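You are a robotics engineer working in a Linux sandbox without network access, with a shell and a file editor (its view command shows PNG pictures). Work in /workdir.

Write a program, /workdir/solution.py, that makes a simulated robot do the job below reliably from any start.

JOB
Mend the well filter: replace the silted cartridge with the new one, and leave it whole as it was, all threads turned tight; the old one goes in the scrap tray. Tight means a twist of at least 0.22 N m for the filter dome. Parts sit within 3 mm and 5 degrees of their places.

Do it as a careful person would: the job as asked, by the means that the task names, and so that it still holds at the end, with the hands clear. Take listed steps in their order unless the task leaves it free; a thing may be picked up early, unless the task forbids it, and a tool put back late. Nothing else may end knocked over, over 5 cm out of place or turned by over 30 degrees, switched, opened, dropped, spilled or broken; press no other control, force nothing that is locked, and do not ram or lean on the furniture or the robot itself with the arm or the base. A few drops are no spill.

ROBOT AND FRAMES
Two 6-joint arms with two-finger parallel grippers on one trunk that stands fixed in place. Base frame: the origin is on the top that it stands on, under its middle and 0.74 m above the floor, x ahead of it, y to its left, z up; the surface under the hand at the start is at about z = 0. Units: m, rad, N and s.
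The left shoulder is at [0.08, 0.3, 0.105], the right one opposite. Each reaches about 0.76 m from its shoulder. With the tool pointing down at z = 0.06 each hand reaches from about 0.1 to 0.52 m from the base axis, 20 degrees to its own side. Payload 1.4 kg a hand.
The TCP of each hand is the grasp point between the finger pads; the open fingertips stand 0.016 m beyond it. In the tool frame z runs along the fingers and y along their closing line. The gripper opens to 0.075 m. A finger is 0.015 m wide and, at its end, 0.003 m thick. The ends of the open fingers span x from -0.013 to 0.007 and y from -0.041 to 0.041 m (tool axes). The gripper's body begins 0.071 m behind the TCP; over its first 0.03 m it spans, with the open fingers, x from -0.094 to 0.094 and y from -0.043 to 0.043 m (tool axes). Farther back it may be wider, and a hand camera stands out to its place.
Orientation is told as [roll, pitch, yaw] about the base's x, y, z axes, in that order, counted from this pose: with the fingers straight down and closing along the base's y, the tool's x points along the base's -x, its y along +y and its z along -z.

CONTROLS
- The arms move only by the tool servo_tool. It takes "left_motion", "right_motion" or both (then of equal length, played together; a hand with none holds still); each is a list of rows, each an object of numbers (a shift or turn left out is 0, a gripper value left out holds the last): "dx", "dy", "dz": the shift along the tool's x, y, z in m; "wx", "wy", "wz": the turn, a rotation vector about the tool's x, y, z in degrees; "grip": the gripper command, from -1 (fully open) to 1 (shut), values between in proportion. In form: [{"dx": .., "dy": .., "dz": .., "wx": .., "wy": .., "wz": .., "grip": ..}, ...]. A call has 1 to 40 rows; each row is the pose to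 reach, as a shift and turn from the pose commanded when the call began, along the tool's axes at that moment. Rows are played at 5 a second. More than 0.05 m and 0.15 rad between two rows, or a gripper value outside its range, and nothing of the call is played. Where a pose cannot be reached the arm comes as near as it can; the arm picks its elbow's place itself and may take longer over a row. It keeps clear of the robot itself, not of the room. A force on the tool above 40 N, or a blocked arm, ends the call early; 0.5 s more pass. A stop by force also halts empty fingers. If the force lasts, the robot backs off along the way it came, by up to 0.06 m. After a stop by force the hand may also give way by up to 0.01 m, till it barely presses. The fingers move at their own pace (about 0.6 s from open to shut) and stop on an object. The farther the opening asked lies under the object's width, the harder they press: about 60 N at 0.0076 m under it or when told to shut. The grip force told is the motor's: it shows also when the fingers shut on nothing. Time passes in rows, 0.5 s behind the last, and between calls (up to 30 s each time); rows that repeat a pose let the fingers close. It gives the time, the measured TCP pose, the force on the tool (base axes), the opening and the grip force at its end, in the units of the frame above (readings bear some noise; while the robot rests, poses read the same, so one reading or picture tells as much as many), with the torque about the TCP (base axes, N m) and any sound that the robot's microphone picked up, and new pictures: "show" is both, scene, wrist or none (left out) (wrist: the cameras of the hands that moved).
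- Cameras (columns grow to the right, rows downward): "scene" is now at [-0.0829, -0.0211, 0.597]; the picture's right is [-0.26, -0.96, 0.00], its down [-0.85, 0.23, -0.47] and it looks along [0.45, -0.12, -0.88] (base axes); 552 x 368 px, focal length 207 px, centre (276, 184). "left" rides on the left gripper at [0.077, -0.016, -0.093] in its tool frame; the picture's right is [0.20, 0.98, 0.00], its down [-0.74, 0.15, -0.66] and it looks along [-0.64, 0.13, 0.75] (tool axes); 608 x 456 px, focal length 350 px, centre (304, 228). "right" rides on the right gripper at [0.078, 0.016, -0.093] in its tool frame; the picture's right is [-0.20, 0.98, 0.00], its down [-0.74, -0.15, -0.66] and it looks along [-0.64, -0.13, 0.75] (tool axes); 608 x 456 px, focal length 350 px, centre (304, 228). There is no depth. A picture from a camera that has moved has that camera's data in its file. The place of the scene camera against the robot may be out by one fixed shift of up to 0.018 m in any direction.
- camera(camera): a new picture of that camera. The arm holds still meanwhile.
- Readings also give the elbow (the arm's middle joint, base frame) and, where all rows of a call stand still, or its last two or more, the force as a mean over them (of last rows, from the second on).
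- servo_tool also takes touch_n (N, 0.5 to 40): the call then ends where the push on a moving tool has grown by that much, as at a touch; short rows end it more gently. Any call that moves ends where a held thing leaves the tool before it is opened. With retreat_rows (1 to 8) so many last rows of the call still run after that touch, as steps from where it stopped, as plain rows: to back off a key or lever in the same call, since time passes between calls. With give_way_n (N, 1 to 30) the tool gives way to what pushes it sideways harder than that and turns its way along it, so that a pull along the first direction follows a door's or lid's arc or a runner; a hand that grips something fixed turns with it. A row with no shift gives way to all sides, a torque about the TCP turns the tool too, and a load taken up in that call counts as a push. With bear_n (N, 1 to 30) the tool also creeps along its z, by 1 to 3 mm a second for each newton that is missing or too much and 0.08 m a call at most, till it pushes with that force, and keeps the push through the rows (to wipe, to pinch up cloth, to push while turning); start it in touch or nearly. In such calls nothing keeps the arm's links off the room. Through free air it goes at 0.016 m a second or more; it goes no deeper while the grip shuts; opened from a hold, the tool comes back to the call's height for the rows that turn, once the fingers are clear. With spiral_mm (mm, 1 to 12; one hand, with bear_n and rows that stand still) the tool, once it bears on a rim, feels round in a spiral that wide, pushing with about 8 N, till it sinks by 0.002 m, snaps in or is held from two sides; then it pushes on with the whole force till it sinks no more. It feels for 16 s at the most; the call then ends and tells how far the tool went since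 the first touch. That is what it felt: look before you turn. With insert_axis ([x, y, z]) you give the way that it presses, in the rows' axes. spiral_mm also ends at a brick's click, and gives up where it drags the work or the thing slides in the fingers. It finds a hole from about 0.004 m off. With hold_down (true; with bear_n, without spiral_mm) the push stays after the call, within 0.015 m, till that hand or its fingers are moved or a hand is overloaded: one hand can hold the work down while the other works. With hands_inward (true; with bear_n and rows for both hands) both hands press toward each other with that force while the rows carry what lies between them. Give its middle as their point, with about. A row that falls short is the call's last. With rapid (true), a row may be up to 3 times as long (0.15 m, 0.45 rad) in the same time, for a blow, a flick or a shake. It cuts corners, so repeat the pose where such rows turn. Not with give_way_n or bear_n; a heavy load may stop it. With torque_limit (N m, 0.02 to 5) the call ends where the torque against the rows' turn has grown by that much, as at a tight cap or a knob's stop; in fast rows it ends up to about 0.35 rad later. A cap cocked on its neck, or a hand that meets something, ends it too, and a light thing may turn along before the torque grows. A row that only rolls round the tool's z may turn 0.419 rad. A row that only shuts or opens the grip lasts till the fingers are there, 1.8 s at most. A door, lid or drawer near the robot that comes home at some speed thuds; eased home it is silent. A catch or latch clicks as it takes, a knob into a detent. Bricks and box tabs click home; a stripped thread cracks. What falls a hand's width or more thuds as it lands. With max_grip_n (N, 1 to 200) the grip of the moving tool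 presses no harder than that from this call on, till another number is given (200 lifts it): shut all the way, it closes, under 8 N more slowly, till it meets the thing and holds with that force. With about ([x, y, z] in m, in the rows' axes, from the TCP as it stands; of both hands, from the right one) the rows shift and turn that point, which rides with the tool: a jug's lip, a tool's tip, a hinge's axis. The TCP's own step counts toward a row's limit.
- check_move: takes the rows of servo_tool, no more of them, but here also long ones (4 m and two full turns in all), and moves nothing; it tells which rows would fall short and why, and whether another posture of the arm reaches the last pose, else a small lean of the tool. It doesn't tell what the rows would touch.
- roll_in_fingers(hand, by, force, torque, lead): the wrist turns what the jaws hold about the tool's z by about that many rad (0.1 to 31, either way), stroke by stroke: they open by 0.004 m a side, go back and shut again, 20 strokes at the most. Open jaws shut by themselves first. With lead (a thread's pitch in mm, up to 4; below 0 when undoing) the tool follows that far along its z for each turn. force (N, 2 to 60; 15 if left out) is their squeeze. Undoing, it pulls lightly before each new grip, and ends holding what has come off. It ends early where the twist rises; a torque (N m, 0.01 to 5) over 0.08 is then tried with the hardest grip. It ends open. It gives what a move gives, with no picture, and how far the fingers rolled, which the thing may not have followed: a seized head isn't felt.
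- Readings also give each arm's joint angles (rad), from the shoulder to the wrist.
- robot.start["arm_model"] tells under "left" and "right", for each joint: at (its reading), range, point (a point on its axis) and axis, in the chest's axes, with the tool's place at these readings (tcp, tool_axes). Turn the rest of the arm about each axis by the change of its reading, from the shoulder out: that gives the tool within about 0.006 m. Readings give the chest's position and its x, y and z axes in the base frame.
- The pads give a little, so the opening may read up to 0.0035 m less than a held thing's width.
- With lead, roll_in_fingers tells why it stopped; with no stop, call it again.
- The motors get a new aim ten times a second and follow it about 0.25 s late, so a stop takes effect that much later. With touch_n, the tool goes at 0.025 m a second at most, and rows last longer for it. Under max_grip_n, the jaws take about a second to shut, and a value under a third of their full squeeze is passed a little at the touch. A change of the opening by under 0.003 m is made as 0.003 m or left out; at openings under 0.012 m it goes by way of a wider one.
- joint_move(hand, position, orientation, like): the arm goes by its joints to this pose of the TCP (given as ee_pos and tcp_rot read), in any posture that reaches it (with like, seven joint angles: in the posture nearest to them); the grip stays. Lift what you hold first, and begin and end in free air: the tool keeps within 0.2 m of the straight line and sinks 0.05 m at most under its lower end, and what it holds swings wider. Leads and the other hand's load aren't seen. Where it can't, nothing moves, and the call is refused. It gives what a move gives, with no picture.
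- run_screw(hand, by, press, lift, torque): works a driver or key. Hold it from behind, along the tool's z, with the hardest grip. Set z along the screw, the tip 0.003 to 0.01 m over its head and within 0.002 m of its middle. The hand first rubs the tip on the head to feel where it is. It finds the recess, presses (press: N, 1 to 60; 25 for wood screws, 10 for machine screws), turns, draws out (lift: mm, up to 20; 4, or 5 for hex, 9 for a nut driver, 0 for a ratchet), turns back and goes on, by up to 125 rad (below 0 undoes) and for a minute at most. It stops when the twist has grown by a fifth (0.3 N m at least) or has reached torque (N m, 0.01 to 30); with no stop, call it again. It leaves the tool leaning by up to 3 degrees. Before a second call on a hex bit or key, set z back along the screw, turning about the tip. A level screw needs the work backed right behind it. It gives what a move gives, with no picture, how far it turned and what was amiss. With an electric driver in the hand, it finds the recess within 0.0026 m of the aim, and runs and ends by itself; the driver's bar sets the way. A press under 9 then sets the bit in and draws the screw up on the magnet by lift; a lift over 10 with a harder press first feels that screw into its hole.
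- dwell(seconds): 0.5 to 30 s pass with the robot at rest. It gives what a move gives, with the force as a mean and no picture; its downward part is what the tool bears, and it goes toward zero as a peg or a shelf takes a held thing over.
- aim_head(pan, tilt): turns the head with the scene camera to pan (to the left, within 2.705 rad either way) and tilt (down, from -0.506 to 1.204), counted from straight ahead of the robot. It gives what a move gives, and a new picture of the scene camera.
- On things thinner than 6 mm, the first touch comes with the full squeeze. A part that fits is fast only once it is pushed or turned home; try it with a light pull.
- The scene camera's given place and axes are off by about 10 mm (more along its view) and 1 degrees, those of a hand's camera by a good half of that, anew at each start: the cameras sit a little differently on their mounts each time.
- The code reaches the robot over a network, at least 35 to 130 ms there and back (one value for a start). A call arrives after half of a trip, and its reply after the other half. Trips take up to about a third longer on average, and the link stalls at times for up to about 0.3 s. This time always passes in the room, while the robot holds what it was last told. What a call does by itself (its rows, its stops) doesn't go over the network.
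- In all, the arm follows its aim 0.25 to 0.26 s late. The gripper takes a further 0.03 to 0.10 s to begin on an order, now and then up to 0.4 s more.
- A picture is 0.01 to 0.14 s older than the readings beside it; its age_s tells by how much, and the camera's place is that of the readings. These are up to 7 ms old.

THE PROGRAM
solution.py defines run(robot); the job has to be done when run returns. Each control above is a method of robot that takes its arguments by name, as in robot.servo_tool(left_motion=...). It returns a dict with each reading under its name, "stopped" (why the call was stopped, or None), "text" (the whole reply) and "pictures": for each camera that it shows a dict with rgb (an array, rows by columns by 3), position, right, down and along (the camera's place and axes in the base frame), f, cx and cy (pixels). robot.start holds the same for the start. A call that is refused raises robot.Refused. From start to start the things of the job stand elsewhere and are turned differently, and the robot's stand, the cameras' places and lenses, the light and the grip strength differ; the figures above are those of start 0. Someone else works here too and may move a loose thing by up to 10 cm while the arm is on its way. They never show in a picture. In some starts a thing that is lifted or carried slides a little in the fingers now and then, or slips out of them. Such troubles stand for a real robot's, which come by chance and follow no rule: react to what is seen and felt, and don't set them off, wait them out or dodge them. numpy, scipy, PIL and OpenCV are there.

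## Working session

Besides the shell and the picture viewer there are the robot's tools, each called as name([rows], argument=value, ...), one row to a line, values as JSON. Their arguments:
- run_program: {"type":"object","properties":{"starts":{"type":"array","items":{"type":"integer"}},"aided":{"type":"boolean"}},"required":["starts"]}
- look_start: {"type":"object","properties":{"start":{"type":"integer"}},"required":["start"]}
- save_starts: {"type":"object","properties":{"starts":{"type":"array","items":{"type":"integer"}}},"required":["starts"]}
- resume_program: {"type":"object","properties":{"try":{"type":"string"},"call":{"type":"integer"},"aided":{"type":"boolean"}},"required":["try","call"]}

Start 0 reads:
clock: 0.0
left_ee_pos: [0.4002, 0.297, 0.1345]
left_tcp_rot: [-0.007, -0.009, 0.007]
left_ft_force: [-1.5, -0.1, 0.1]
left_moment: [0.02, -0.01, 0.02]
left_grip_width: 0.0751
left_finger_force: 0.0
left_joint angles: [0.003, 0.436, 0.0, 1.251, 1.445, 1.564, 0.012]
left_elbow: [0.192, 0.2991, 0.3439]
right_ee_pos: [0.4001, -0.2966, 0.1309]
right_tcp_rot: [0.009, -0.009, -0.007]
right_ft_force: [-0.5, 0.6, 0.0]
right_moment: [0.01, -0.01, -0.03]
right_grip_width: 0.0751
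right_finger_force: 0.0
right_joint angles: [0.005, 0.435, 0.0, 1.271, 1.428, 1.562, 0.012]
right_elbow: [0.1909, -0.2988, 0.3449]
chest position: [0.0002, 0.0001, 0.105]
chest axes: [[1.0, 0.0, 0.0], [0.0, 1.0, 0.0], [0.0, 0.0, 1.0]]
head pan, tilt: [-0.269, 1.082]
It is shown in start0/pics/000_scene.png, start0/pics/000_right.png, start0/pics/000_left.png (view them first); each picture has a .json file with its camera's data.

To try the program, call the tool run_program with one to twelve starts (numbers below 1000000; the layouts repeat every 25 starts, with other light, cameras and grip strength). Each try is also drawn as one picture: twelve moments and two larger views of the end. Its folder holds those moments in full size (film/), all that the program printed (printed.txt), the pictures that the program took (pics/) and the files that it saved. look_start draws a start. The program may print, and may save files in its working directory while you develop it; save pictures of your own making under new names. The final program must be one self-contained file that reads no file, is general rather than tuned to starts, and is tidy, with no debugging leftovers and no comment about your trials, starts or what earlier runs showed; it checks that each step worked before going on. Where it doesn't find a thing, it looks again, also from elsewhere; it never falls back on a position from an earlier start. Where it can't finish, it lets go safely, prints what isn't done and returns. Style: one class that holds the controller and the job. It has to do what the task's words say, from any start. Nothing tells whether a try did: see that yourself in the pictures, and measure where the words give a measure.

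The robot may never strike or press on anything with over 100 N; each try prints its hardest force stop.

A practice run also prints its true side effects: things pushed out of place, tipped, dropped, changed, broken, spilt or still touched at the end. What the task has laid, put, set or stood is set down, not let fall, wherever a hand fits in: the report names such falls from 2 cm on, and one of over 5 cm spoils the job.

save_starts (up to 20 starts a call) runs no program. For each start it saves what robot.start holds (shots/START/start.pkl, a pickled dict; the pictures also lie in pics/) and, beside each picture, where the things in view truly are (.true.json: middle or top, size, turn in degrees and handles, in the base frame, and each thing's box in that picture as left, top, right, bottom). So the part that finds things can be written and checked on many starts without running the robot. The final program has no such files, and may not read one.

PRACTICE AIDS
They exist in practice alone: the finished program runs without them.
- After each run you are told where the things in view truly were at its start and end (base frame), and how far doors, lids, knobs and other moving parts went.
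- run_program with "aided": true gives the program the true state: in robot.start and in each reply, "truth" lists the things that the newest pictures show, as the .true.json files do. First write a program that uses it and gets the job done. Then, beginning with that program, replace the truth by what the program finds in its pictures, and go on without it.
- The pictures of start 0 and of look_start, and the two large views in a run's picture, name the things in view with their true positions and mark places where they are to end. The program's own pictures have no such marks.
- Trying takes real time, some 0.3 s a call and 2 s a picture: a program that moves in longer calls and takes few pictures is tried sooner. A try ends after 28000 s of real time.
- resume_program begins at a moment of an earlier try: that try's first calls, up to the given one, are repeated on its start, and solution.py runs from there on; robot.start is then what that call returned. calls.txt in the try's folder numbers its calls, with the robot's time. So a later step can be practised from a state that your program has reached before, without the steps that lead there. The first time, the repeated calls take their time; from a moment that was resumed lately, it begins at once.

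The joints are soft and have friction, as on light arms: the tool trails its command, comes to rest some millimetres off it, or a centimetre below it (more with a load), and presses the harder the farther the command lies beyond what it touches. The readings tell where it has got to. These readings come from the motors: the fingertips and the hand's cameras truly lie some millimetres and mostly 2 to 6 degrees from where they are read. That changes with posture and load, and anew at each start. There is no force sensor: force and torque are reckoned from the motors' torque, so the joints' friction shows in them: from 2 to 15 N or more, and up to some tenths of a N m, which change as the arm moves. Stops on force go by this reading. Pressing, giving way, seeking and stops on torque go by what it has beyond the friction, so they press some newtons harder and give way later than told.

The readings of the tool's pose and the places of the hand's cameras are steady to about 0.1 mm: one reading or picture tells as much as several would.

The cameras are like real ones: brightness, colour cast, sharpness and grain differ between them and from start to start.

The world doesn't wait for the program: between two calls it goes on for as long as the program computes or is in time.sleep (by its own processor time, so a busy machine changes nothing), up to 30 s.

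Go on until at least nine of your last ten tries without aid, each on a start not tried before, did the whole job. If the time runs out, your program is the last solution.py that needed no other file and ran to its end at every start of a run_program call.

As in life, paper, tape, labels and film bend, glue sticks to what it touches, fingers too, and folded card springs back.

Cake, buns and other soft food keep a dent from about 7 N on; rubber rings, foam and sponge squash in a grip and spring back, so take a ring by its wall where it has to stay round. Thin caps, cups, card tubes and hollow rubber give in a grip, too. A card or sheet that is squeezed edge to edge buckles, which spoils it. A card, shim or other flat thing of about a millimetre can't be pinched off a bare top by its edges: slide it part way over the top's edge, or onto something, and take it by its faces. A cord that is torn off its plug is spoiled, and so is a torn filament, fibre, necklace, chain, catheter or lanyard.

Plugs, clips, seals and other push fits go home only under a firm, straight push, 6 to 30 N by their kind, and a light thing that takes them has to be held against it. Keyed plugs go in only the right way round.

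```bash
cd /workdir; ls -laR . | head -50; for f in start0/pics/*.json; do echo $f; cat $f; echo; done; python3 -c "import cv2, scipy, numpy; print(cv2.__version__, scipy.__version__, numpy.__version__)"; nproc; free -g
```

```text
.:
total 16
drwxr-xr-x  4 agent agent 4096 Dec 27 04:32 .
drwxr-xr-x 22 root  root  4096 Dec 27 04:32 ..
drwxr-xr-x  2 agent agent 4096 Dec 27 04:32 pics
drwxr-xr-x  3 agent agent 4096 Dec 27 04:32 start0

./pics:
total 8
drwxr-xr-x 2 agent agent 4096 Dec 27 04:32 .
drwxr-xr-x 4 agent agent 4096 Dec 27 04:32 ..

./start0:
total 12
drwxr-xr-x 3 agent agent 4096 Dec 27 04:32 .
drwxr-xr-x 4 agent agent 4096 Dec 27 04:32 ..
drwxr-xr-x 2 agent agent 4096 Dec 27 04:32 pics

./start0/pics:
total 1016
drwxr-xr-x 2 agent agent   4096 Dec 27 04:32 .
drwxr-xr-x 3 agent agent   4096 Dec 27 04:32 ..
-rw-r--r-- 1 agent agent    197 Jan  1  1970 000_left.json
-rw-r--r-- 1 agent agent 384364 Jan  1  1970 000_left.png
-rw-r--r-- 1 agent agent    198 Jan  1  1970 000_right.json
-rw-r--r-- 1 agent agent 325454 Jan  1  1970 000_right.png
-rw-r--r-- 1 agent agent    200 Jan  1  1970 000_scene.json
-rw-r--r-- 1 agent agent 305442 Jan  1  1970 000_scene.png
start0/pics/000_left.json
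{"position": [0.3219, 0.2812, 0.2278], "right": [-0.2121, 0.9772, -0.0078], "down": [0.7312, 0.164, 0.6622], "along": [0.6484, 0.1347, -0.7493], "f": 349.8, "cx": 304.0, "cy": 228.0, "age_s": 0.04}
start0/pics/000_right.json
{"position": [0.3211, -0.2799, 0.2239], "right": [0.2079, 0.9781, 0.0115], "down": [0.7318, -0.1633, 0.6616], "along": [0.649, -0.1292, -0.7497], "f": 349.8, "cx": 304.0, "cy": 228.0, "age_s": 0.02}
start0/pics/000_scene.json
{"position": [-0.0829, -0.0211, 0.597], "right": [-0.2648, -0.9643, 0.0], "down": [-0.8513, 0.2338, -0.4697], "along": [0.4529, -0.1244, -0.8828], "f": 206.6, "cx": 276.0, "cy": 184.0, "age_s": 0.051}
4.12.0 1.16.1 2.3.5
2
               total        used        free      shared  buff/cache   available
Mem:               3           0           3           0           0           3
Swap:              0           0           0
```

View /workdir/start0/pics/000_scene.png

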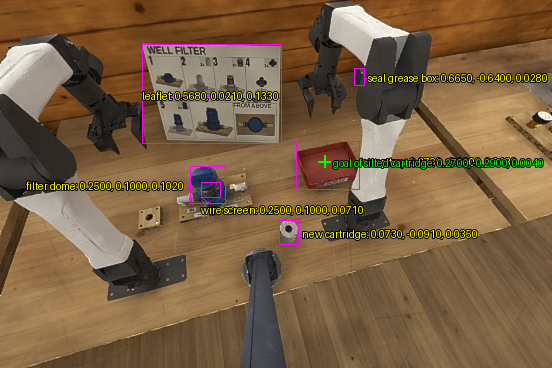

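View /workdir/start0/pics/000_right.png

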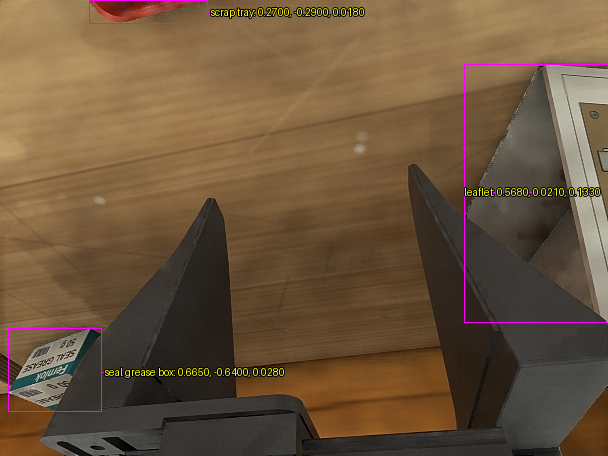

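View /workdir/start0/pics/000_left.png

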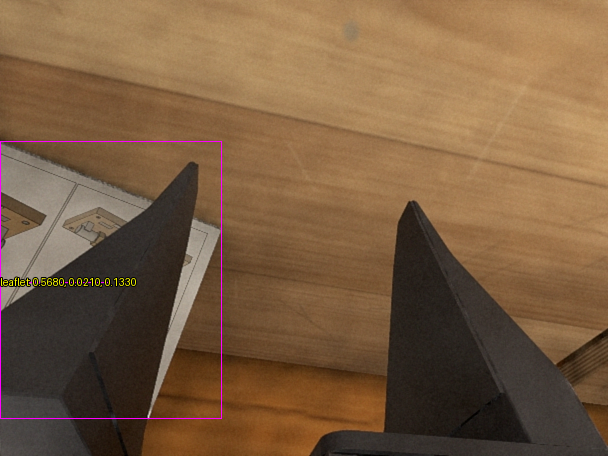

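save_starts(starts=[0,1,2,3,4,5,6,7,8,9,10,11,12,13,14,15,16,17,18,19])

```text
shots/0: start.pkl, pics/000_scene.true.json, pics/000_right.true.json, pics/000_left.true.json
shots/1: start.pkl, pics/000_scene.true.json, pics/000_right.true.json, pics/000_left.true.json
shots/2: start.pkl, pics/000_scene.true.json, pics/000_right.true.json, pics/000_left.true.json
shots/3: start.pkl, pics/000_scene.true.json, pics/000_right.true.json, pics/000_left.true.json
shots/4: start.pkl, pics/000_scene.true.json, pics/000_right.true.json, pics/000_left.true.json
shots/5: start.pkl, pics/000_scene.true.json, pics/000_right.true.json, pics/000_left.true.json
shots/6: start.pkl, pics/000_scene.true.json, pics/000_right.true.json, pics/000_left.true.json
shots/7: start.pkl, pics/000_scene.true.json, pics/000_right.true.json, pics/000_left.true.json
shots/8: start.pkl, pics/000_scene.true.json, pics/000_right.true.json, pics/000_left.true.json
shots/9: start.pkl, pics/000_scene.true.json, pics/000_right.true.json, pics/000_left.true.json
shots/10: start.pkl, pics/000_scene.true.json, pics/000_right.true.json, pics/000_left.true.json
shots/11: start.pkl, pics/000_scene.true.json, pics/000_right.true.json, pics/000_left.true.json
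shots/12: start.pkl, pics/000_scene.true.json, pics/000_right.true.json, pics/000_left.true.json
shots/13: start.pkl, pics/000_scene.true.json, pics/000_right.true.json, pics/000_left.true.json
shots/14: start.pkl, pics/000_scene.true.json, pics/000_right.true.json, pics/000_left.true.json
shots/15: start.pkl, pics/000_scene.true.json, pics/000_right.true.json, pics/000_left.true.json
shots/16: start.pkl, pics/000_scene.true.json, pics/000_right.true.json, pics/000_left.true.json
shots/17: start.pkl, pics/000_scene.true.json, pics/000_right.true.json, pics/000_left.true.json
shots/18: start.pkl, pics/000_scene.true.json, pics/000_right.true.json, pics/000_left.true.json
shots/19: start.pkl, pics/000_scene.true.json, pics/000_right.true.json, pics/000_left.true.json
```

look_start(start=1)

```text
clock: 0.0
left_ee_pos: [0.3893, 0.2188, 0.1307]
left_tcp_rot: [-0.009, -0.007, -0.011]
left_ft_force: [-1.4, 0.8, -0.4]
left_moment: [0.0, 0.02, -0.01]
left_grip_width: 0.075
left_finger_force: 0.1
left_joint angles: [0.211, 0.428, 0.0, 1.281, 1.426, 1.564, 0.202]
left_elbow: [0.186, 0.2731, 0.3449]
right_ee_pos: [0.3993, -0.297, 0.131]
right_tcp_rot: [0.007, -0.007, -0.007]
right_ft_force: [-0.7, 0.0, 0.0]
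right_moment: [0.03, 0.03, 0.02]
right_grip_width: 0.075
right_finger_force: 0.0
right_joint angles: [0.003, 0.433, 0.0, 1.272, 1.429, 1.564, 0.012]
right_elbow: [0.1911, -0.2992, 0.345]
chest position: [0.0, 0.0, 0.1051]
chest axes: [[1.0, 0.0, 0.0], [0.0, 1.0, 0.0], [0.0, 0.0, 1.0]]
head pan, tilt: [-0.347, 0.918]
pictures: runs/002_start1/pics/000_scene.png, runs/002_start1/pics/000_right.png, runs/002_start1/pics/000_left.png
```

```bash
cd /workdir; ls -R shots/0 runs; cat shots/0/pics/*.true.json; python3 -c "
import pickle
d=pickle.load(open('shots/0/start.pkl','rb'))
for k,v in d.items():
    if k=='pictures':
        for c,p in v.items(): print(c,{a:(b.shape if a=='rgb' else b) for a,b in p.items()})
    else: print(k,':',v)
"
```

```text
runs:
002_start1

runs/002_start1:
pics

runs/002_start1/pics:
000_left.json
000_left.png
000_right.json
000_right.png
000_scene.json
000_scene.png

shots/0:
pics
start.pkl

shots/0/pics:
000_left.json
000_left.png
000_left.true.json
000_right.json
000_right.png
000_right.true.json
000_scene.json
000_scene.png
000_scene.true.json
{"time_s": 0.0, "things": [{"name": "new cartridge", "centre": [0.073, -0.091, 0.035], "size": [0.048, 0.048, 0.07], "yaw": -170.0, "tilt": 0, "foot_top_z": [0.0, 0.07]}, {"name": "wire screen", "centre": [0.25, 0.1, 0.071], "size": [0.057, 0.057, 0.061], "yaw": -90.0, "tilt": 0, "foot_top_z": [0.04, 0.101]}, {"name": "filter dome", "centre": [0.25, 0.1, 0.102], "size": [0.082, 0.082, 0.098], "yaw": -90.0, "tilt": 0, "foot_top_z": [0.053, 0.151]}, {"name": "scrap", "top": [0.27, -0.29, 0.004], "size": [0.184, 0.134], "yaw": -90.0}, {"name": "scrap tray", "centre": [0.27, -0.29, 0.018], "size": [0.19, 0.14, 0.035], "yaw": -90.0, "tilt": 0, "foot_top_z": [0.0, 0.035]}, {"name": "leaflet", "centre": [0.568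, 0.021, 0.133], "size": [0.42, 0.193, 0.265], "yaw": -106.0, "tilt": 0, "foot_top_z": [0.0, 0.265], "box": [0, 141, 221, 418]}, {"name": "seal grease box", "centre": [0.665, -0.64, 0.028], "size": [0.1, 0.065, 0.055], "yaw": -75.0, "tilt": 0, "foot_top_z": [0.0, 0.055]}]}{"time_s": 0.0, "things": [{"name": "new cartridge", "centre": [0.073, -0.091, 0.035], "size": [0.048, 0.048, 0.07], "yaw": -170.0, "tilt": 0, "foot_top_z": [0.0, 0.07]}, {"name": "wire screen", "centre": [0.25, 0.1, 0.071], "size": [0.057, 0.057, 0.061], "yaw": -90.0, "tilt": 0, "foot_top_z": [0.04, 0.101]}, {"name": "filter dome", "centre": [0.25, 0.1, 0.102], "size": [0.082, 0.082, 0.098], "yaw": -90.0, "tilt": 0, "foot_top_z": [0.053, 0.151]}, {"name": "scrap", "top": [0.27, -0.29, 0.004], "size": [0.184, 0.134], "yaw": -90.0}, {"name": "scrap tray", "centre": [0.27, -0.29, 0.018], "size": [0.19, 0.14, 0.035], "yaw": -90.0, "tilt": 0, "foot_top_z": [0.0, 0.035], "box": [89, 0, 207, 23]}, {"name": "leaflet", "centre": [0.568, 0.021, 0.133], "size": [0.42, 0.193, 0.265], "yaw": -106.0, "tilt": 0, "foot_top_z": [0.0, 0.265], "box": [464, 64, 608, 322]}, {"name": "seal grease box", "centre": [0.665, -0.64, 0.028], "size": [0.1, 0.065, 0.055], "yaw": -75.0, "tilt": 0, "foot_top_z": [0.0, 0.055], "box": [8, 328, 101, 411]}]}{"time_s": 0.0, "things": [{"name": "new cartridge", "centre": [0.073, -0.091, 0.035], "size": [0.048, 0.048, 0.07], "yaw": -170.0, "tilt": 0, "foot_top_z": [0.0, 0.07], "box": [279, 220, 298, 244]}, {"name": "wire screen", "centre": [0.25, 0.1, 0.071], "size": [0.057, 0.057, 0.061], "yaw": -90.0, "tilt": 0, "foot_top_z": [0.04, 0.101], "box": [201, 182, 220, 197]}, {"name": "filter dome", "centre": [0.25, 0.1, 0.102], "size": [0.082, 0.082, 0.098], "yaw": -90.0, "tilt": 0, "foot_top_z":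 [0.053, 0.151], "box": [190, 166, 225, 203]}, {"name": "scrap", "top": [0.27, -0.29, 0.004], "size": [0.184, 0.134], "yaw": -90.0}, {"name": "scrap tray", "centre": [0.27, -0.29, 0.018], "size": [0.19, 0.14, 0.035], "yaw": -90.0, "tilt": 0, "foot_top_z": [0.0, 0.035], "box": [296, 141, 359, 189]}, {"name": "leaflet", "centre": [0.568, 0.021, 0.133], "size": [0.42, 0.193, 0.265], "yaw": -106.0, "tilt": 0, "foot_top_z": [0.0, 0.265], "box": [142, 44, 281, 143]}, {"name": "seal grease box", "centre": [0.665, -0.64, 0.028], "size": [0.1, 0.065, 0.055], "yaw": -75.0, "tilt": 0, "foot_top_z": [0.0, 0.055], "box": [354, 68, 364, 85]}]}stopped : None
text : clock: 0.0
left_ee_pos: [0.4002, 0.297, 0.1345]
left_tcp_rot: [-0.007, -0.009, 0.007]
left_ft_force: [-1.5, -0.1, 0.1]
left_moment: [0.02, -0.01, 0.02]
left_grip_width: 0.0751
left_finger_force: 0.0
left_joint angles: [0.003, 0.436, 0.0, 1.251, 1.445, 1.564, 0.012]
left_elbow: [0.192, 0.2991, 0.3439]
right_ee_pos: [0.4001, -0.2966, 0.1309]
right_tcp_rot: [0.009, -0.009, -0.007]
right_ft_force: [-0.5, 0.6, 0.0]
right_moment: [0.01, -0.01, -0.03]
right_grip_width: 0.0751
right_finger_force: 0.0
right_joint angles: [0.005, 0.435, 0.0, 1.271, 1.428, 1.562, 0.012]
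right_elbow: [0.1909, -0.2988, 0.3449]
chest position: [0.0002, 0.0001, 0.105]
chest axes: [[1.0, 0.0, 0.0], [0.0, 1.0, 0.0], [0.0, 0.0, 1.0]]
head pan, tilt: [-0.269, 1.082]
clock : 0.0
left_ee_pos : [0.4002, 0.297, 0.1345]
left_tcp_rot : [-0.007, -0.009, 0.007]
left_ft_force : [-1.5, -0.1, 0.1]
left_moment : [0.02, -0.01, 0.02]
left_grip_width : 0.0751
left_finger_force : 0.0
left_joint angles : [0.003, 0.436, 0.0, 1.251, 1.445, 1.564, 0.012]
left_elbow : [0.192, 0.2991, 0.3439]
right_ee_pos : [0.4001, -0.2966, 0.1309]
right_tcp_rot : [0.009, -0.009, -0.007]
right_ft_force : [-0.5, 0.6, 0.0]
right_moment : [0.01, -0.01, -0.03]
right_grip_width : 0.0751
right_finger_force : 0.0
right_joint angles : [0.005, 0.435, 0.0, 1.271, 1.428, 1.562, 0.012]
right_elbow : [0.1909, -0.2988, 0.3449]
chest position : [0.0002, 0.0001, 0.105]
chest axes : [[1.0, 0.0, 0.0], [0.0, 1.0, 0.0], [0.0, 0.0, 1.0]]
head pan, tilt : [-0.269, 1.082]
scene {'position': array([-0.0829, -0.0211,  0.597 ]), 'right': array([-0.2648, -0.9643,  0.    ]), 'down': array([-0.8513,  0.2338, -0.4697]), 'along': array([ 0.4529, -0.1244, -0.8828]), 'f': 206.6, 'cx': 276.0, 'cy': 184.0, 'age_s': 0.051, 'rgb': (368, 552, 3)}
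right {'position': array([ 0.3211, -0.2799,  0.2239]), 'right': array([0.2079, 0.9781, 0.0115]), 'down': array([ 0.7318, -0.1633,  0.6616]), 'along': array([ 0.649 , -0.1292, -0.7497]), 'f': 349.8, 'cx': 304.0, 'cy': 228.0, 'age_s': 0.02, 'rgb': (456, 608, 3)}
left {'position': array([0.3219, 0.2812, 0.2278]), 'right': array([-0.2121,  0.9772, -0.0078]), 'down': array([0.7312, 0.164 , 0.6622]), 'along': array([ 0.6484,  0.1347, -0.7493]), 'f': 349.8, 'cx': 304.0, 'cy': 228.0, 'age_s': 0.04, 'rgb': (456, 608, 3)}
arm_model : {'left': {'at': [0.00384, 0.43651, 0.0, 1.25175, 1.44478, 1.56329, 0.01152], 'range': [[-2.58309, 3.01942], [-1.53589, 2.05949], [0.0, 0.0], [0.03491, 3.05433], [-1.53589, 1.53589], [0.03491, 3.10669], [-2.05949, 2.05949]], 'point': [[0.06, 0.3, -0.0409], [0.08, 0.2999, 0.0], [0.08, 0.2999, 0.0], [0.1916, 0.2995, 0.2393], [0.442, 0.2985, 0.2701], [0.4821, 0.2984, 0.1965], [0.4429, 0.2983, 0.1608]], 'axis': [[0.0, 0.0, -1.0], [0.0038, 1.0, 0.0], [0.0, 0.0, 0.0], [0.0038, 1.0, 0.0], [0.0038, 1.0, 0.0], [1.0, -0.0038, 0.0084], [-0.0084, 0.0075, 0.9999]], 'slides': [False, False, False, False, False, False, False], 'tcp': [0.4, 0.297, 0.0295], 'tool_axes': [[-0.9999, -0.0077, -0.0084], [-0.0076, 0.9999, -0.0076], [0.0084, -0.0075, -0.9999]]}, 'right': {'at': [0.00471, 0.43406, 0.0, 1.2706, 1.42855, 1.56259, 0.01169], 'range': [[-2.58309, 3.01942], [-1.53589, 2.05949], [0.0, 0.0], [0.03491, 3.05433], [-1.53589, 1.53589], [0.03491, 3.10669], [-2.05949, 2.05949]], 'point': [[0.06, -0.3, -0.0409], [0.08, -0.2999, 0.0], [0.08, -0.2999, 0.0], [0.191, -0.2994, 0.2396], [0.4418, -0.2982, 0.2663], [0.482, -0.298, 0.1927], [0.4428, -0.2979, 0.157]], 'axis': [[0.0, 0.0, 1.0], [-0.0046, 1.0, 0.0], [0.0, 0.0, 0.0], [-0.0046, 1.0, 0.0], [-0.0046, 1.0, 0.0], [-1.0, -0.0046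, -0.0085], [0.0085, 0.0082, -0.9999]], 'slides': [False, False, False, False, False, False, False], 'tcp': [0.3999, -0.2966, 0.0257], 'tool_axes': [[-0.9999, 0.007, -0.0084], [0.0069, 0.9999, 0.0082], [0.0085, 0.0082, -0.9999]]}}
```

View /workdir/runs/002_start1/pics/000_scene.png

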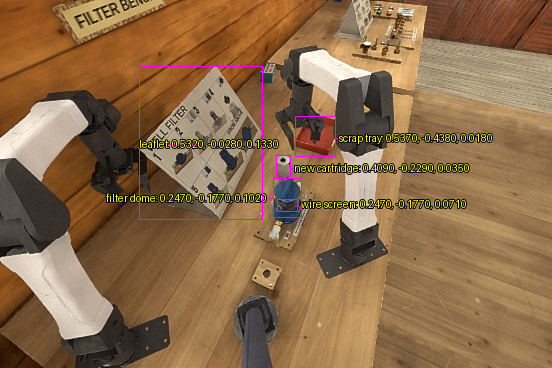

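```bash
cd /workdir; mkdir -p work; cat > work/summ.py <<'E'
import json,pickle,sys,os
for s in sorted(int(x) for x in os.listdir('shots')):
    t=json.load(open(f'shots/{s}/pics/000_scene.true.json'))
    d=pickle.load(open(f'shots/{s}/start.pkl','rb'))
    print(s,'L',d['left_ee_pos'],'R',d['right_ee_pos'],'head',d['head pan, tilt'],'f',d['pictures']['scene']['f'],d['pictures']['left']['f'],d['pictures']['right']['f'])
    for th in t['things']:
        if th['name']=='scrap':continue
        print('     ',th['name'],th.get('centre'),th['size'],th['yaw'],th.get('foot_top_z'),th.get('box'))
E
python3 work/summ.py
python3 - <<'E'
import pickle,numpy as np
from PIL import Image
for k in range(0,20,4):
    ims=[pickle.load(open(f'/workdir/shots/{s}/start.pkl','rb'))['pictures']['scene']['rgb'] for s in range(k,k+4)]
    im=np.vstack([np.hstack(ims[:2]),np.hstack(ims[2:])])
    Image.fromarray(im).resize((im.shape[1]*3//2,im.shape[0]*3//2),Image.LANCZOS).save(f'/workdir/work/m{k}.png')
E
```

```text
0 L [0.4002, 0.297, 0.1345] R [0.4001, -0.2966, 0.1309] head [-0.269, 1.082] f 206.6 349.8 349.8
      new cartridge [0.073, -0.091, 0.035] [0.048, 0.048, 0.07] -170.0 [0.0, 0.07] [279, 220, 298, 244]
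      wire screen [0.25, 0.1, 0.071] [0.057, 0.057, 0.061] -90.0 [0.04, 0.101] [201, 182, 220, 197]
      filter dome [0.25, 0.1, 0.102] [0.082, 0.082, 0.098] -90.0 [0.053, 0.151] [190, 166, 225, 203]
      scrap tray [0.27, -0.29, 0.018] [0.19, 0.14, 0.035] -90.0 [0.0, 0.035] [296, 141, 359, 189]
      leaflet [0.568, 0.021, 0.133] [0.42, 0.193, 0.265] -106.0 [0.0, 0.265] [142, 44, 281, 143]
      seal grease box [0.665, -0.64, 0.028] [0.1, 0.065, 0.055] -75.0 [0.0, 0.055] [354, 68, 364, 85]
1 L [0.3893, 0.2188, 0.1307] R [0.3993, -0.297, 0.131] head [-0.347, 0.918] f 228.3 349.8 349.8
      new cartridge [0.409, -0.229, 0.035] [0.048, 0.048, 0.07] 39.0 [0.0, 0.07] [276, 155, 290, 178]
      wire screen [0.247, -0.177, 0.071] [0.057, 0.057, 0.061] -45.0 [0.04, 0.101] [277, 199, 297, 211]
      filter dome [0.247, -0.177, 0.102] [0.082, 0.082, 0.098] -45.0 [0.053, 0.151] [273, 178, 301, 217]
      scrap tray [0.537, -0.438, 0.018] [0.19, 0.14, 0.035] -45.0 [0.0, 0.035] [295, 116, 335, 156]
      leaflet [0.532, -0.028, 0.133] [0.42, 0.193, 0.265] -37.0 [0.0, 0.265] [139, 66, 262, 219]
2 L [0.3007, 0.2416, 0.1424] R [0.3998, -0.2966, 0.1306] head [-0.599, 0.915] f 225.5 349.8 349.8
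      new cartridge [0.355, -0.348, 0.035] [0.048, 0.048, 0.07] 86.0 [0.0, 0.07] [269, 155, 283, 178]
      wire screen [0.212, -0.212, 0.071] [0.057, 0.057, 0.061] -45.0 [0.04, 0.101] [254, 205, 274, 217]
      filter dome [0.212, -0.212, 0.102] [0.082, 0.082, 0.098] -45.0 [0.053, 0.151] [250, 183, 278, 223]
      leaflet [0.464, -0.139, 0.133] [0.42, 0.193, 0.265] -39.0 [0.0, 0.265] [130, 75, 247, 234]
      scrap tray [0.502, -0.474, 0.018] [0.19, 0.14, 0.035] -45.0 [0.0, 0.035] [260, 116, 292, 156]
3 L [0.3016, 0.2417, 0.1298] R [0.399, -0.2964, 0.1309] head [-0.92, 1.028] f 211.1 349.8 349.8
      wire screen [0.212, -0.212, 0.071] [0.057, 0.057, 0.061] -45.0 [0.04, 0.101] [200, 181, 222, 198]
      filter dome [0.212, -0.212, 0.102] [0.082, 0.082, 0.098] -45.0 [0.053, 0.151] [192, 164, 227, 204]
      leaflet [0.582, -0.171, 0.133] [0.42, 0.193, 0.265] -57.0 [0.0, 0.265] [0, 41, 179, 206]
      scrap tray [0.502, -0.474, 0.018] [0.19, 0.14, 0.035] -45.0 [0.0, 0.035] [191, 110, 219, 132]
4 L [0.3997, 0.2965, 0.1228] R [0.4, -0.2965, 0.1229] head [0.672, 0.813] f 240.7 349.8 349.8
      new cartridge [0.334, 0.124, 0.035] [0.048, 0.048, 0.07] 77.0 [0.0, 0.07] [344, 217, 367, 245]
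      wire screen [0.212, 0.212, 0.071] [0.057, 0.057, 0.061] 45.0 [0.04, 0.101] [294, 234, 317, 249]
      filter dome [0.212, 0.212, 0.102] [0.082, 0.082, 0.098] 45.0 [0.053, 0.151] [289, 211, 323, 256]
      scrap tray [0.474, 0.502, 0.018] [0.19, 0.14, 0.035] 45.0 [0.0, 0.035] [283, 159, 300, 176]
5 L [0.306, 0.2964, 0.147] R [0.3999, -0.2967, 0.1308] head [-0.506, 0.995] f 218.9 349.8 349.8
      new cartridge [0.402, -0.3, 0.035] [0.048, 0.048, 0.07] 156.0 [0.0, 0.07] [262, 132, 276, 155]
      wire screen [0.247, -0.177, 0.071] [0.057, 0.057, 0.061] -45.0 [0.04, 0.101] [247, 180, 267, 193]
      filter dome [0.247, -0.177, 0.102] [0.082, 0.082, 0.098] -45.0 [0.053, 0.151] [242, 159, 271, 199]
      scrap tray [0.537, -0.438, 0.018] [0.19, 0.14, 0.035] -45.0 [0.0, 0.035] [260, 95, 298, 134]
      leaflet [0.513, 0.016, 0.133] [0.42, 0.193, 0.265] -60.0 [0.0, 0.265] [38, 55, 233, 224]
6 L [0.3894, 0.219, 0.1451] R [0.3991, -0.2969, 0.1307] head [-0.314, 0.846] f 286.3 349.8 349.8
      new cartridge [0.474, -0.278, 0.035] [0.048, 0.048, 0.07] 120.0 [0.0, 0.07] [287, 149, 305, 177]
      wire screen [0.247, -0.177, 0.071] [0.057, 0.057, 0.061] -45.0 [0.04, 0.101] [278, 226, 303, 242]
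      filter dome [0.247, -0.177, 0.102] [0.082, 0.082, 0.098] -45.0 [0.053, 0.151] [272, 199, 309, 250]
      scrap tray [0.537, -0.438, 0.018] [0.19, 0.14, 0.035] -45.0 [0.0, 0.035] [304, 120, 353, 171]
      leaflet [0.486, 0.008, 0.133] [0.42, 0.193, 0.265] -41.0 [0.0, 0.265] [74, 64, 261, 269]
7 L [0.3895, 0.2191, 0.1308] R [0.3998, -0.2969, 0.1309] head [-0.764, 0.845] f 222.1 349.8 349.8
      new cartridge [0.256, -0.377, 0.035] [0.048, 0.048, 0.07] 35.0 [0.0, 0.07] [266, 183, 276, 204]
      wire screen [0.247, -0.177, 0.071] [0.057, 0.057, 0.061] -45.0 [0.04, 0.101] [215, 219, 236, 234]
      filter dome [0.247, -0.177, 0.102] [0.082, 0.082, 0.098] -45.0 [0.053, 0.151] [208, 201, 240, 240]
      scrap tray [0.537, -0.438, 0.018] [0.19, 0.14, 0.035] -45.0 [0.0, 0.035] [217, 134, 254, 169]
      leaflet [0.612, -0.146, 0.133] [0.42, 0.193, 0.265] -45.0 [0.0, 0.265] [72, 87, 203, 228]
8 L [0.3089, 0.2963, 0.1295] R [0.3996, -0.2968, 0.1308] head [-0.595, 0.826] f 228.2 349.8 349.8
      new cartridge [0.39, -0.314, 0.035] [0.048, 0.048, 0.07] 94.0 [0.0, 0.07] [262, 178, 276, 201]
      wire screen [0.247, -0.177, 0.071] [0.057, 0.057, 0.061] -45.0 [0.04, 0.101] [245, 229, 265, 242]
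      filter dome [0.247, -0.177, 0.102] [0.082, 0.082, 0.098] -45.0 [0.053, 0.151] [240, 207, 270, 248]
      scrap tray [0.537, -0.438, 0.018] [0.19, 0.14, 0.035] -45.0 [0.0, 0.035] [253, 140, 290, 178]
      leaflet [0.517, 0.011, 0.133] [0.42, 0.193, 0.265] -50.0 [0.0, 0.265] [39, 109, 221, 280]
9 L [0.3892, 0.2188, 0.1402] R [0.3995, -0.2966, 0.1306] head [-0.581, 0.864] f 229.0 349.8 349.8
      new cartridge [0.445, -0.256, 0.035] [0.048, 0.048, 0.07] 63.0 [0.0, 0.07] [238, 161, 255, 185]
      wire screen [0.247, -0.177, 0.071] [0.057, 0.057, 0.061] -45.0 [0.04, 0.101] [242, 218, 265, 234]
      filter dome [0.247, -0.177, 0.102] [0.082, 0.082, 0.098] -45.0 [0.053, 0.151] [236, 196, 269, 240]
      scrap tray [0.537, -0.438, 0.018] [0.19, 0.14, 0.035] -45.0 [0.0, 0.035] [254, 124, 294, 165]
      leaflet [0.534, -0.073, 0.133] [0.42, 0.193, 0.265] -58.0 [0.0, 0.265] [57, 77, 244, 250]
10 L [0.3086, 0.2962, 0.1303] R [0.3993, -0.2968, 0.1317] head [-0.471, 1.011] f 216.6 349.8 349.8
      new cartridge [0.386, -0.152, 0.035] [0.048, 0.048, 0.07] -138.0 [0.0, 0.07] [233, 140, 250, 163]
      wire screen [0.283, -0.212, 0.071] [0.057, 0.057, 0.061] -45.0 [0.04, 0.101] [261, 155, 280, 168]
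      filter dome [0.283, -0.212, 0.102] [0.082, 0.082, 0.098] -44.0 [0.053, 0.151] [258, 136, 284, 175]
      scrap tray [0.429, -0.431, 0.018] [0.19, 0.14, 0.035] -54.0 [0.0, 0.035] [279, 100, 318, 147]
      leaflet [0.555, -0.002, 0.133] [0.42, 0.193, 0.265] -45.0 [0.0, 0.265] [79, 33, 235, 193]
11 L [0.3894, 0.2185, 0.1322] R [0.3996, -0.2968, 0.1312] head [-0.798, 0.752] f 233.7 349.8 349.8
      new cartridge [0.35, -0.326, 0.035] [0.048, 0.048, 0.07] 155.0 [0.0, 0.07] [233, 206, 250, 230]
      wire screen [0.247, -0.177, 0.071] [0.057, 0.057, 0.061] -45.0 [0.04, 0.101] [211, 256, 233, 274]
      filter dome [0.247, -0.177, 0.102] [0.082, 0.082, 0.098] -45.0 [0.053, 0.151] [202, 237, 237, 281]
      scrap tray [0.537, -0.438, 0.018] [0.19, 0.14, 0.035] -45.0 [0.0, 0.035] [212, 162, 251, 199]
      leaflet [0.539, -0.009, 0.133] [0.42, 0.193, 0.265] -43.0 [0.0, 0.265] [0, 140, 175, 326]
12 L [0.3894, 0.2185, 0.1304] R [0.3998, -0.297, 0.1307] head [-0.648, 0.932] f 283.9 349.8 349.8
      new cartridge [0.414, -0.323, 0.035] [0.048, 0.048, 0.07] 115.0 [0.0, 0.07] [239, 130, 258, 159]
      wire screen [0.247, -0.177, 0.071] [0.057, 0.057, 0.061] -45.0 [0.04, 0.101] [221, 199, 248, 218]
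      filter dome [0.247, -0.177, 0.102] [0.082, 0.082, 0.098] -45.0 [0.053, 0.151] [213, 173, 253, 226]
      scrap tray [0.537, -0.438, 0.018] [0.19, 0.14, 0.035] -45.0 [0.0, 0.035] [230, 87, 279, 136]
      leaflet [0.607, -0.177, 0.133] [0.42, 0.193, 0.265] -58.0 [0.0, 0.265] [49, 11, 232, 201]
13 L [0.3893, 0.2189, 0.1316] R [0.3992, -0.2973, 0.1321] head [-0.846, 0.843] f 234.9 349.8 349.8
      new cartridge [0.438, -0.327, 0.035] [0.048, 0.048, 0.07] 163.0 [0.0, 0.07] [200, 170, 219, 195]
      wire screen [0.283, -0.212, 0.071] [0.057, 0.057, 0.061] -45.0 [0.04, 0.101] [197, 217, 220, 236]
      filter dome [0.283, -0.212, 0.102] [0.082, 0.082, 0.098] -41.0 [0.053, 0.151] [189, 199, 226, 243]
      leaflet [0.475, -0.101, 0.133] [0.42, 0.193, 0.265] -50.0 [0.0, 0.265] [0, 108, 194, 302]
      scrap tray [0.573, -0.474, 0.018] [0.19, 0.14, 0.035] -45.0 [0.0, 0.035] [197, 131, 233, 168]
14 L [0.3895, 0.2184, 0.1376] R [0.3998, -0.297, 0.1307] head [-0.524, 0.759] f 216.5 349.8 349.8
      new cartridge [0.239, -0.369, 0.035] [0.048, 0.048, 0.07] 46.0 [0.0, 0.07] [300, 219, 310, 243]
      wire screen [0.247, -0.177, 0.071] [0.057, 0.057, 0.061] -45.0 [0.04, 0.101] [243, 247, 264, 260]
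      filter dome [0.247, -0.177, 0.102] [0.082, 0.082, 0.098] -45.0 [0.053, 0.151] [238, 226, 268, 267]
      scrap tray [0.537, -0.438, 0.018] [0.19, 0.14, 0.035] -45.0 [0.0, 0.035] [257, 158, 292, 196]
      leaflet [0.584, -0.111, 0.133] [0.42, 0.193, 0.265] -37.0 [0.0, 0.265] [123, 111, 237, 251]
15 L [0.3898, 0.2189, 0.1471] R [0.3896, -0.2183, 0.1308] head [0.757, 0.911] f 240.6 349.8 349.8
      new cartridge [0.319, 0.386, 0.035] [0.048, 0.048, 0.07] 40.0 [0.0, 0.07] [285, 162, 297, 182]
      wire screen [0.389, 0.318, 0.071] [0.057, 0.057, 0.061] -135.0 [0.04, 0.101] [312, 155, 332, 169]
      sealing bung [0.389, 0.318, 0.106] [0.044, 0.044, 0.034] -135.0 [0.089, 0.123] None
      filter dome [0.389, 0.318, 0.102] [0.082, 0.082, 0.098] -135.0 [0.053, 0.151] [307, 136, 337, 175]
      silted cartridge [0.389, 0.318, 0.063] [0.048, 0.048, 0.07] -135.0 [0.028, 0.098] [313, 161, 327, 169]
      scrap tray [0.214, 0.1, 0.018] [0.19, 0.14, 0.035] 126.0 [0.0, 0.035] [304, 223, 387, 290]
      leaflet [0.569, 0.02, 0.133] [0.42, 0.193, 0.265] -148.0 [0.0, 0.265] [393, 84, 552, 268]
16 L [0.3997, 0.2962, 0.1303] R [0.3989, -0.2967, 0.1305] head [0.096, 1.133] f 207.8 349.8 349.8
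      new cartridge [0.224, -0.141, 0.035] [0.048, 0.048, 0.07] 113.0 [0.0, 0.07] [330, 166, 352, 190]
      wire screen [0.25, 0.1, 0.071] [0.057, 0.057, 0.061] -90.0 [0.04, 0.101] [255, 155, 272, 167]
      filter dome [0.25, 0.1, 0.102] [0.082, 0.082, 0.098] -90.0 [0.053, 0.151] [248, 137, 277, 173]
      scrap tray [0.27, -0.29, 0.018] [0.19, 0.14, 0.035] -90.0 [0.0, 0.035] [354, 149, 424, 196]
      leaflet [0.598, 0.035, 0.133] [0.42, 0.193, 0.265] -99.0 [0.0, 0.265] [233, 0, 374, 123]
      seal grease box [0.665, -0.64, 0.028] [0.1, 0.065, 0.055] -75.0 [0.0, 0.055] [448, 75, 487, 101]
17 L [0.301, 0.2414, 0.1296] R [0.3995, -0.2968, 0.1307] head [-0.833, 0.723] f 211.2 349.8 349.8
      new cartridge [0.364, -0.36, 0.035] [0.048, 0.048, 0.07] -145.0 [0.0, 0.07] [230, 202, 245, 224]
      wire screen [0.212, -0.212, 0.071] [0.057, 0.057, 0.061] -45.0 [0.04, 0.101] [221, 258, 242, 274]
      filter dome [0.212, -0.212, 0.102] [0.082, 0.082, 0.098] -45.0 [0.053, 0.151] [213, 238, 247, 281]
      leaflet [0.571, -0.137, 0.133] [0.42, 0.193, 0.265] -57.0 [0.0, 0.265] [26, 132, 203, 288]
      scrap tray [0.502, -0.474, 0.018] [0.19, 0.14, 0.035] -45.0 [0.0, 0.035] [218, 185, 241, 203]
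18 L [0.3891, 0.2191, 0.1308] R [0.3995, -0.2968, 0.1309] head [-0.503, 0.714] f 217.7 349.8 349.8
      new cartridge [0.497, -0.208, 0.035] [0.048, 0.048, 0.07] 24.0 [0.0, 0.07] [234, 193, 248, 215]
      wire screen [0.247, -0.177, 0.071] [0.057, 0.057, 0.061] -45.0 [0.04, 0.101] [253, 253, 272, 265]
      filter dome [0.247, -0.177, 0.102] [0.082, 0.082, 0.098] -45.0 [0.053, 0.151] [248, 230, 277, 271]
      scrap tray [0.537, -0.438, 0.018] [0.19, 0.14, 0.035] -45.0 [0.0, 0.035] [266, 166, 300, 203]
      leaflet [0.523, 0.021, 0.133] [0.42, 0.193, 0.265] -37.0 [0.0, 0.265] [74, 133, 224, 292]
19 L [0.3889, 0.2186, 0.1491] R [0.3995, -0.2969, 0.1309] head [-0.405, 0.813] f 285.9 349.8 349.8
      new cartridge [0.377, -0.293, 0.035] [0.048, 0.048, 0.07] 62.0 [0.0, 0.07] [292, 178, 311, 207]
      wire screen [0.247, -0.177, 0.071] [0.057, 0.057, 0.061] -45.0 [0.04, 0.101] [268, 234, 294, 250]
      filter dome [0.247, -0.177, 0.102] [0.082, 0.082, 0.098] -45.0 [0.053, 0.151] [262, 207, 299, 258]
      scrap tray [0.537, -0.438, 0.018] [0.19, 0.14, 0.035] -45.0 [0.0, 0.035] [290, 125, 337, 176]
      leaflet [0.544, -0.06, 0.133] [0.42, 0.193, 0.265] -47.0 [0.0, 0.265] [91, 64, 265, 254]
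```

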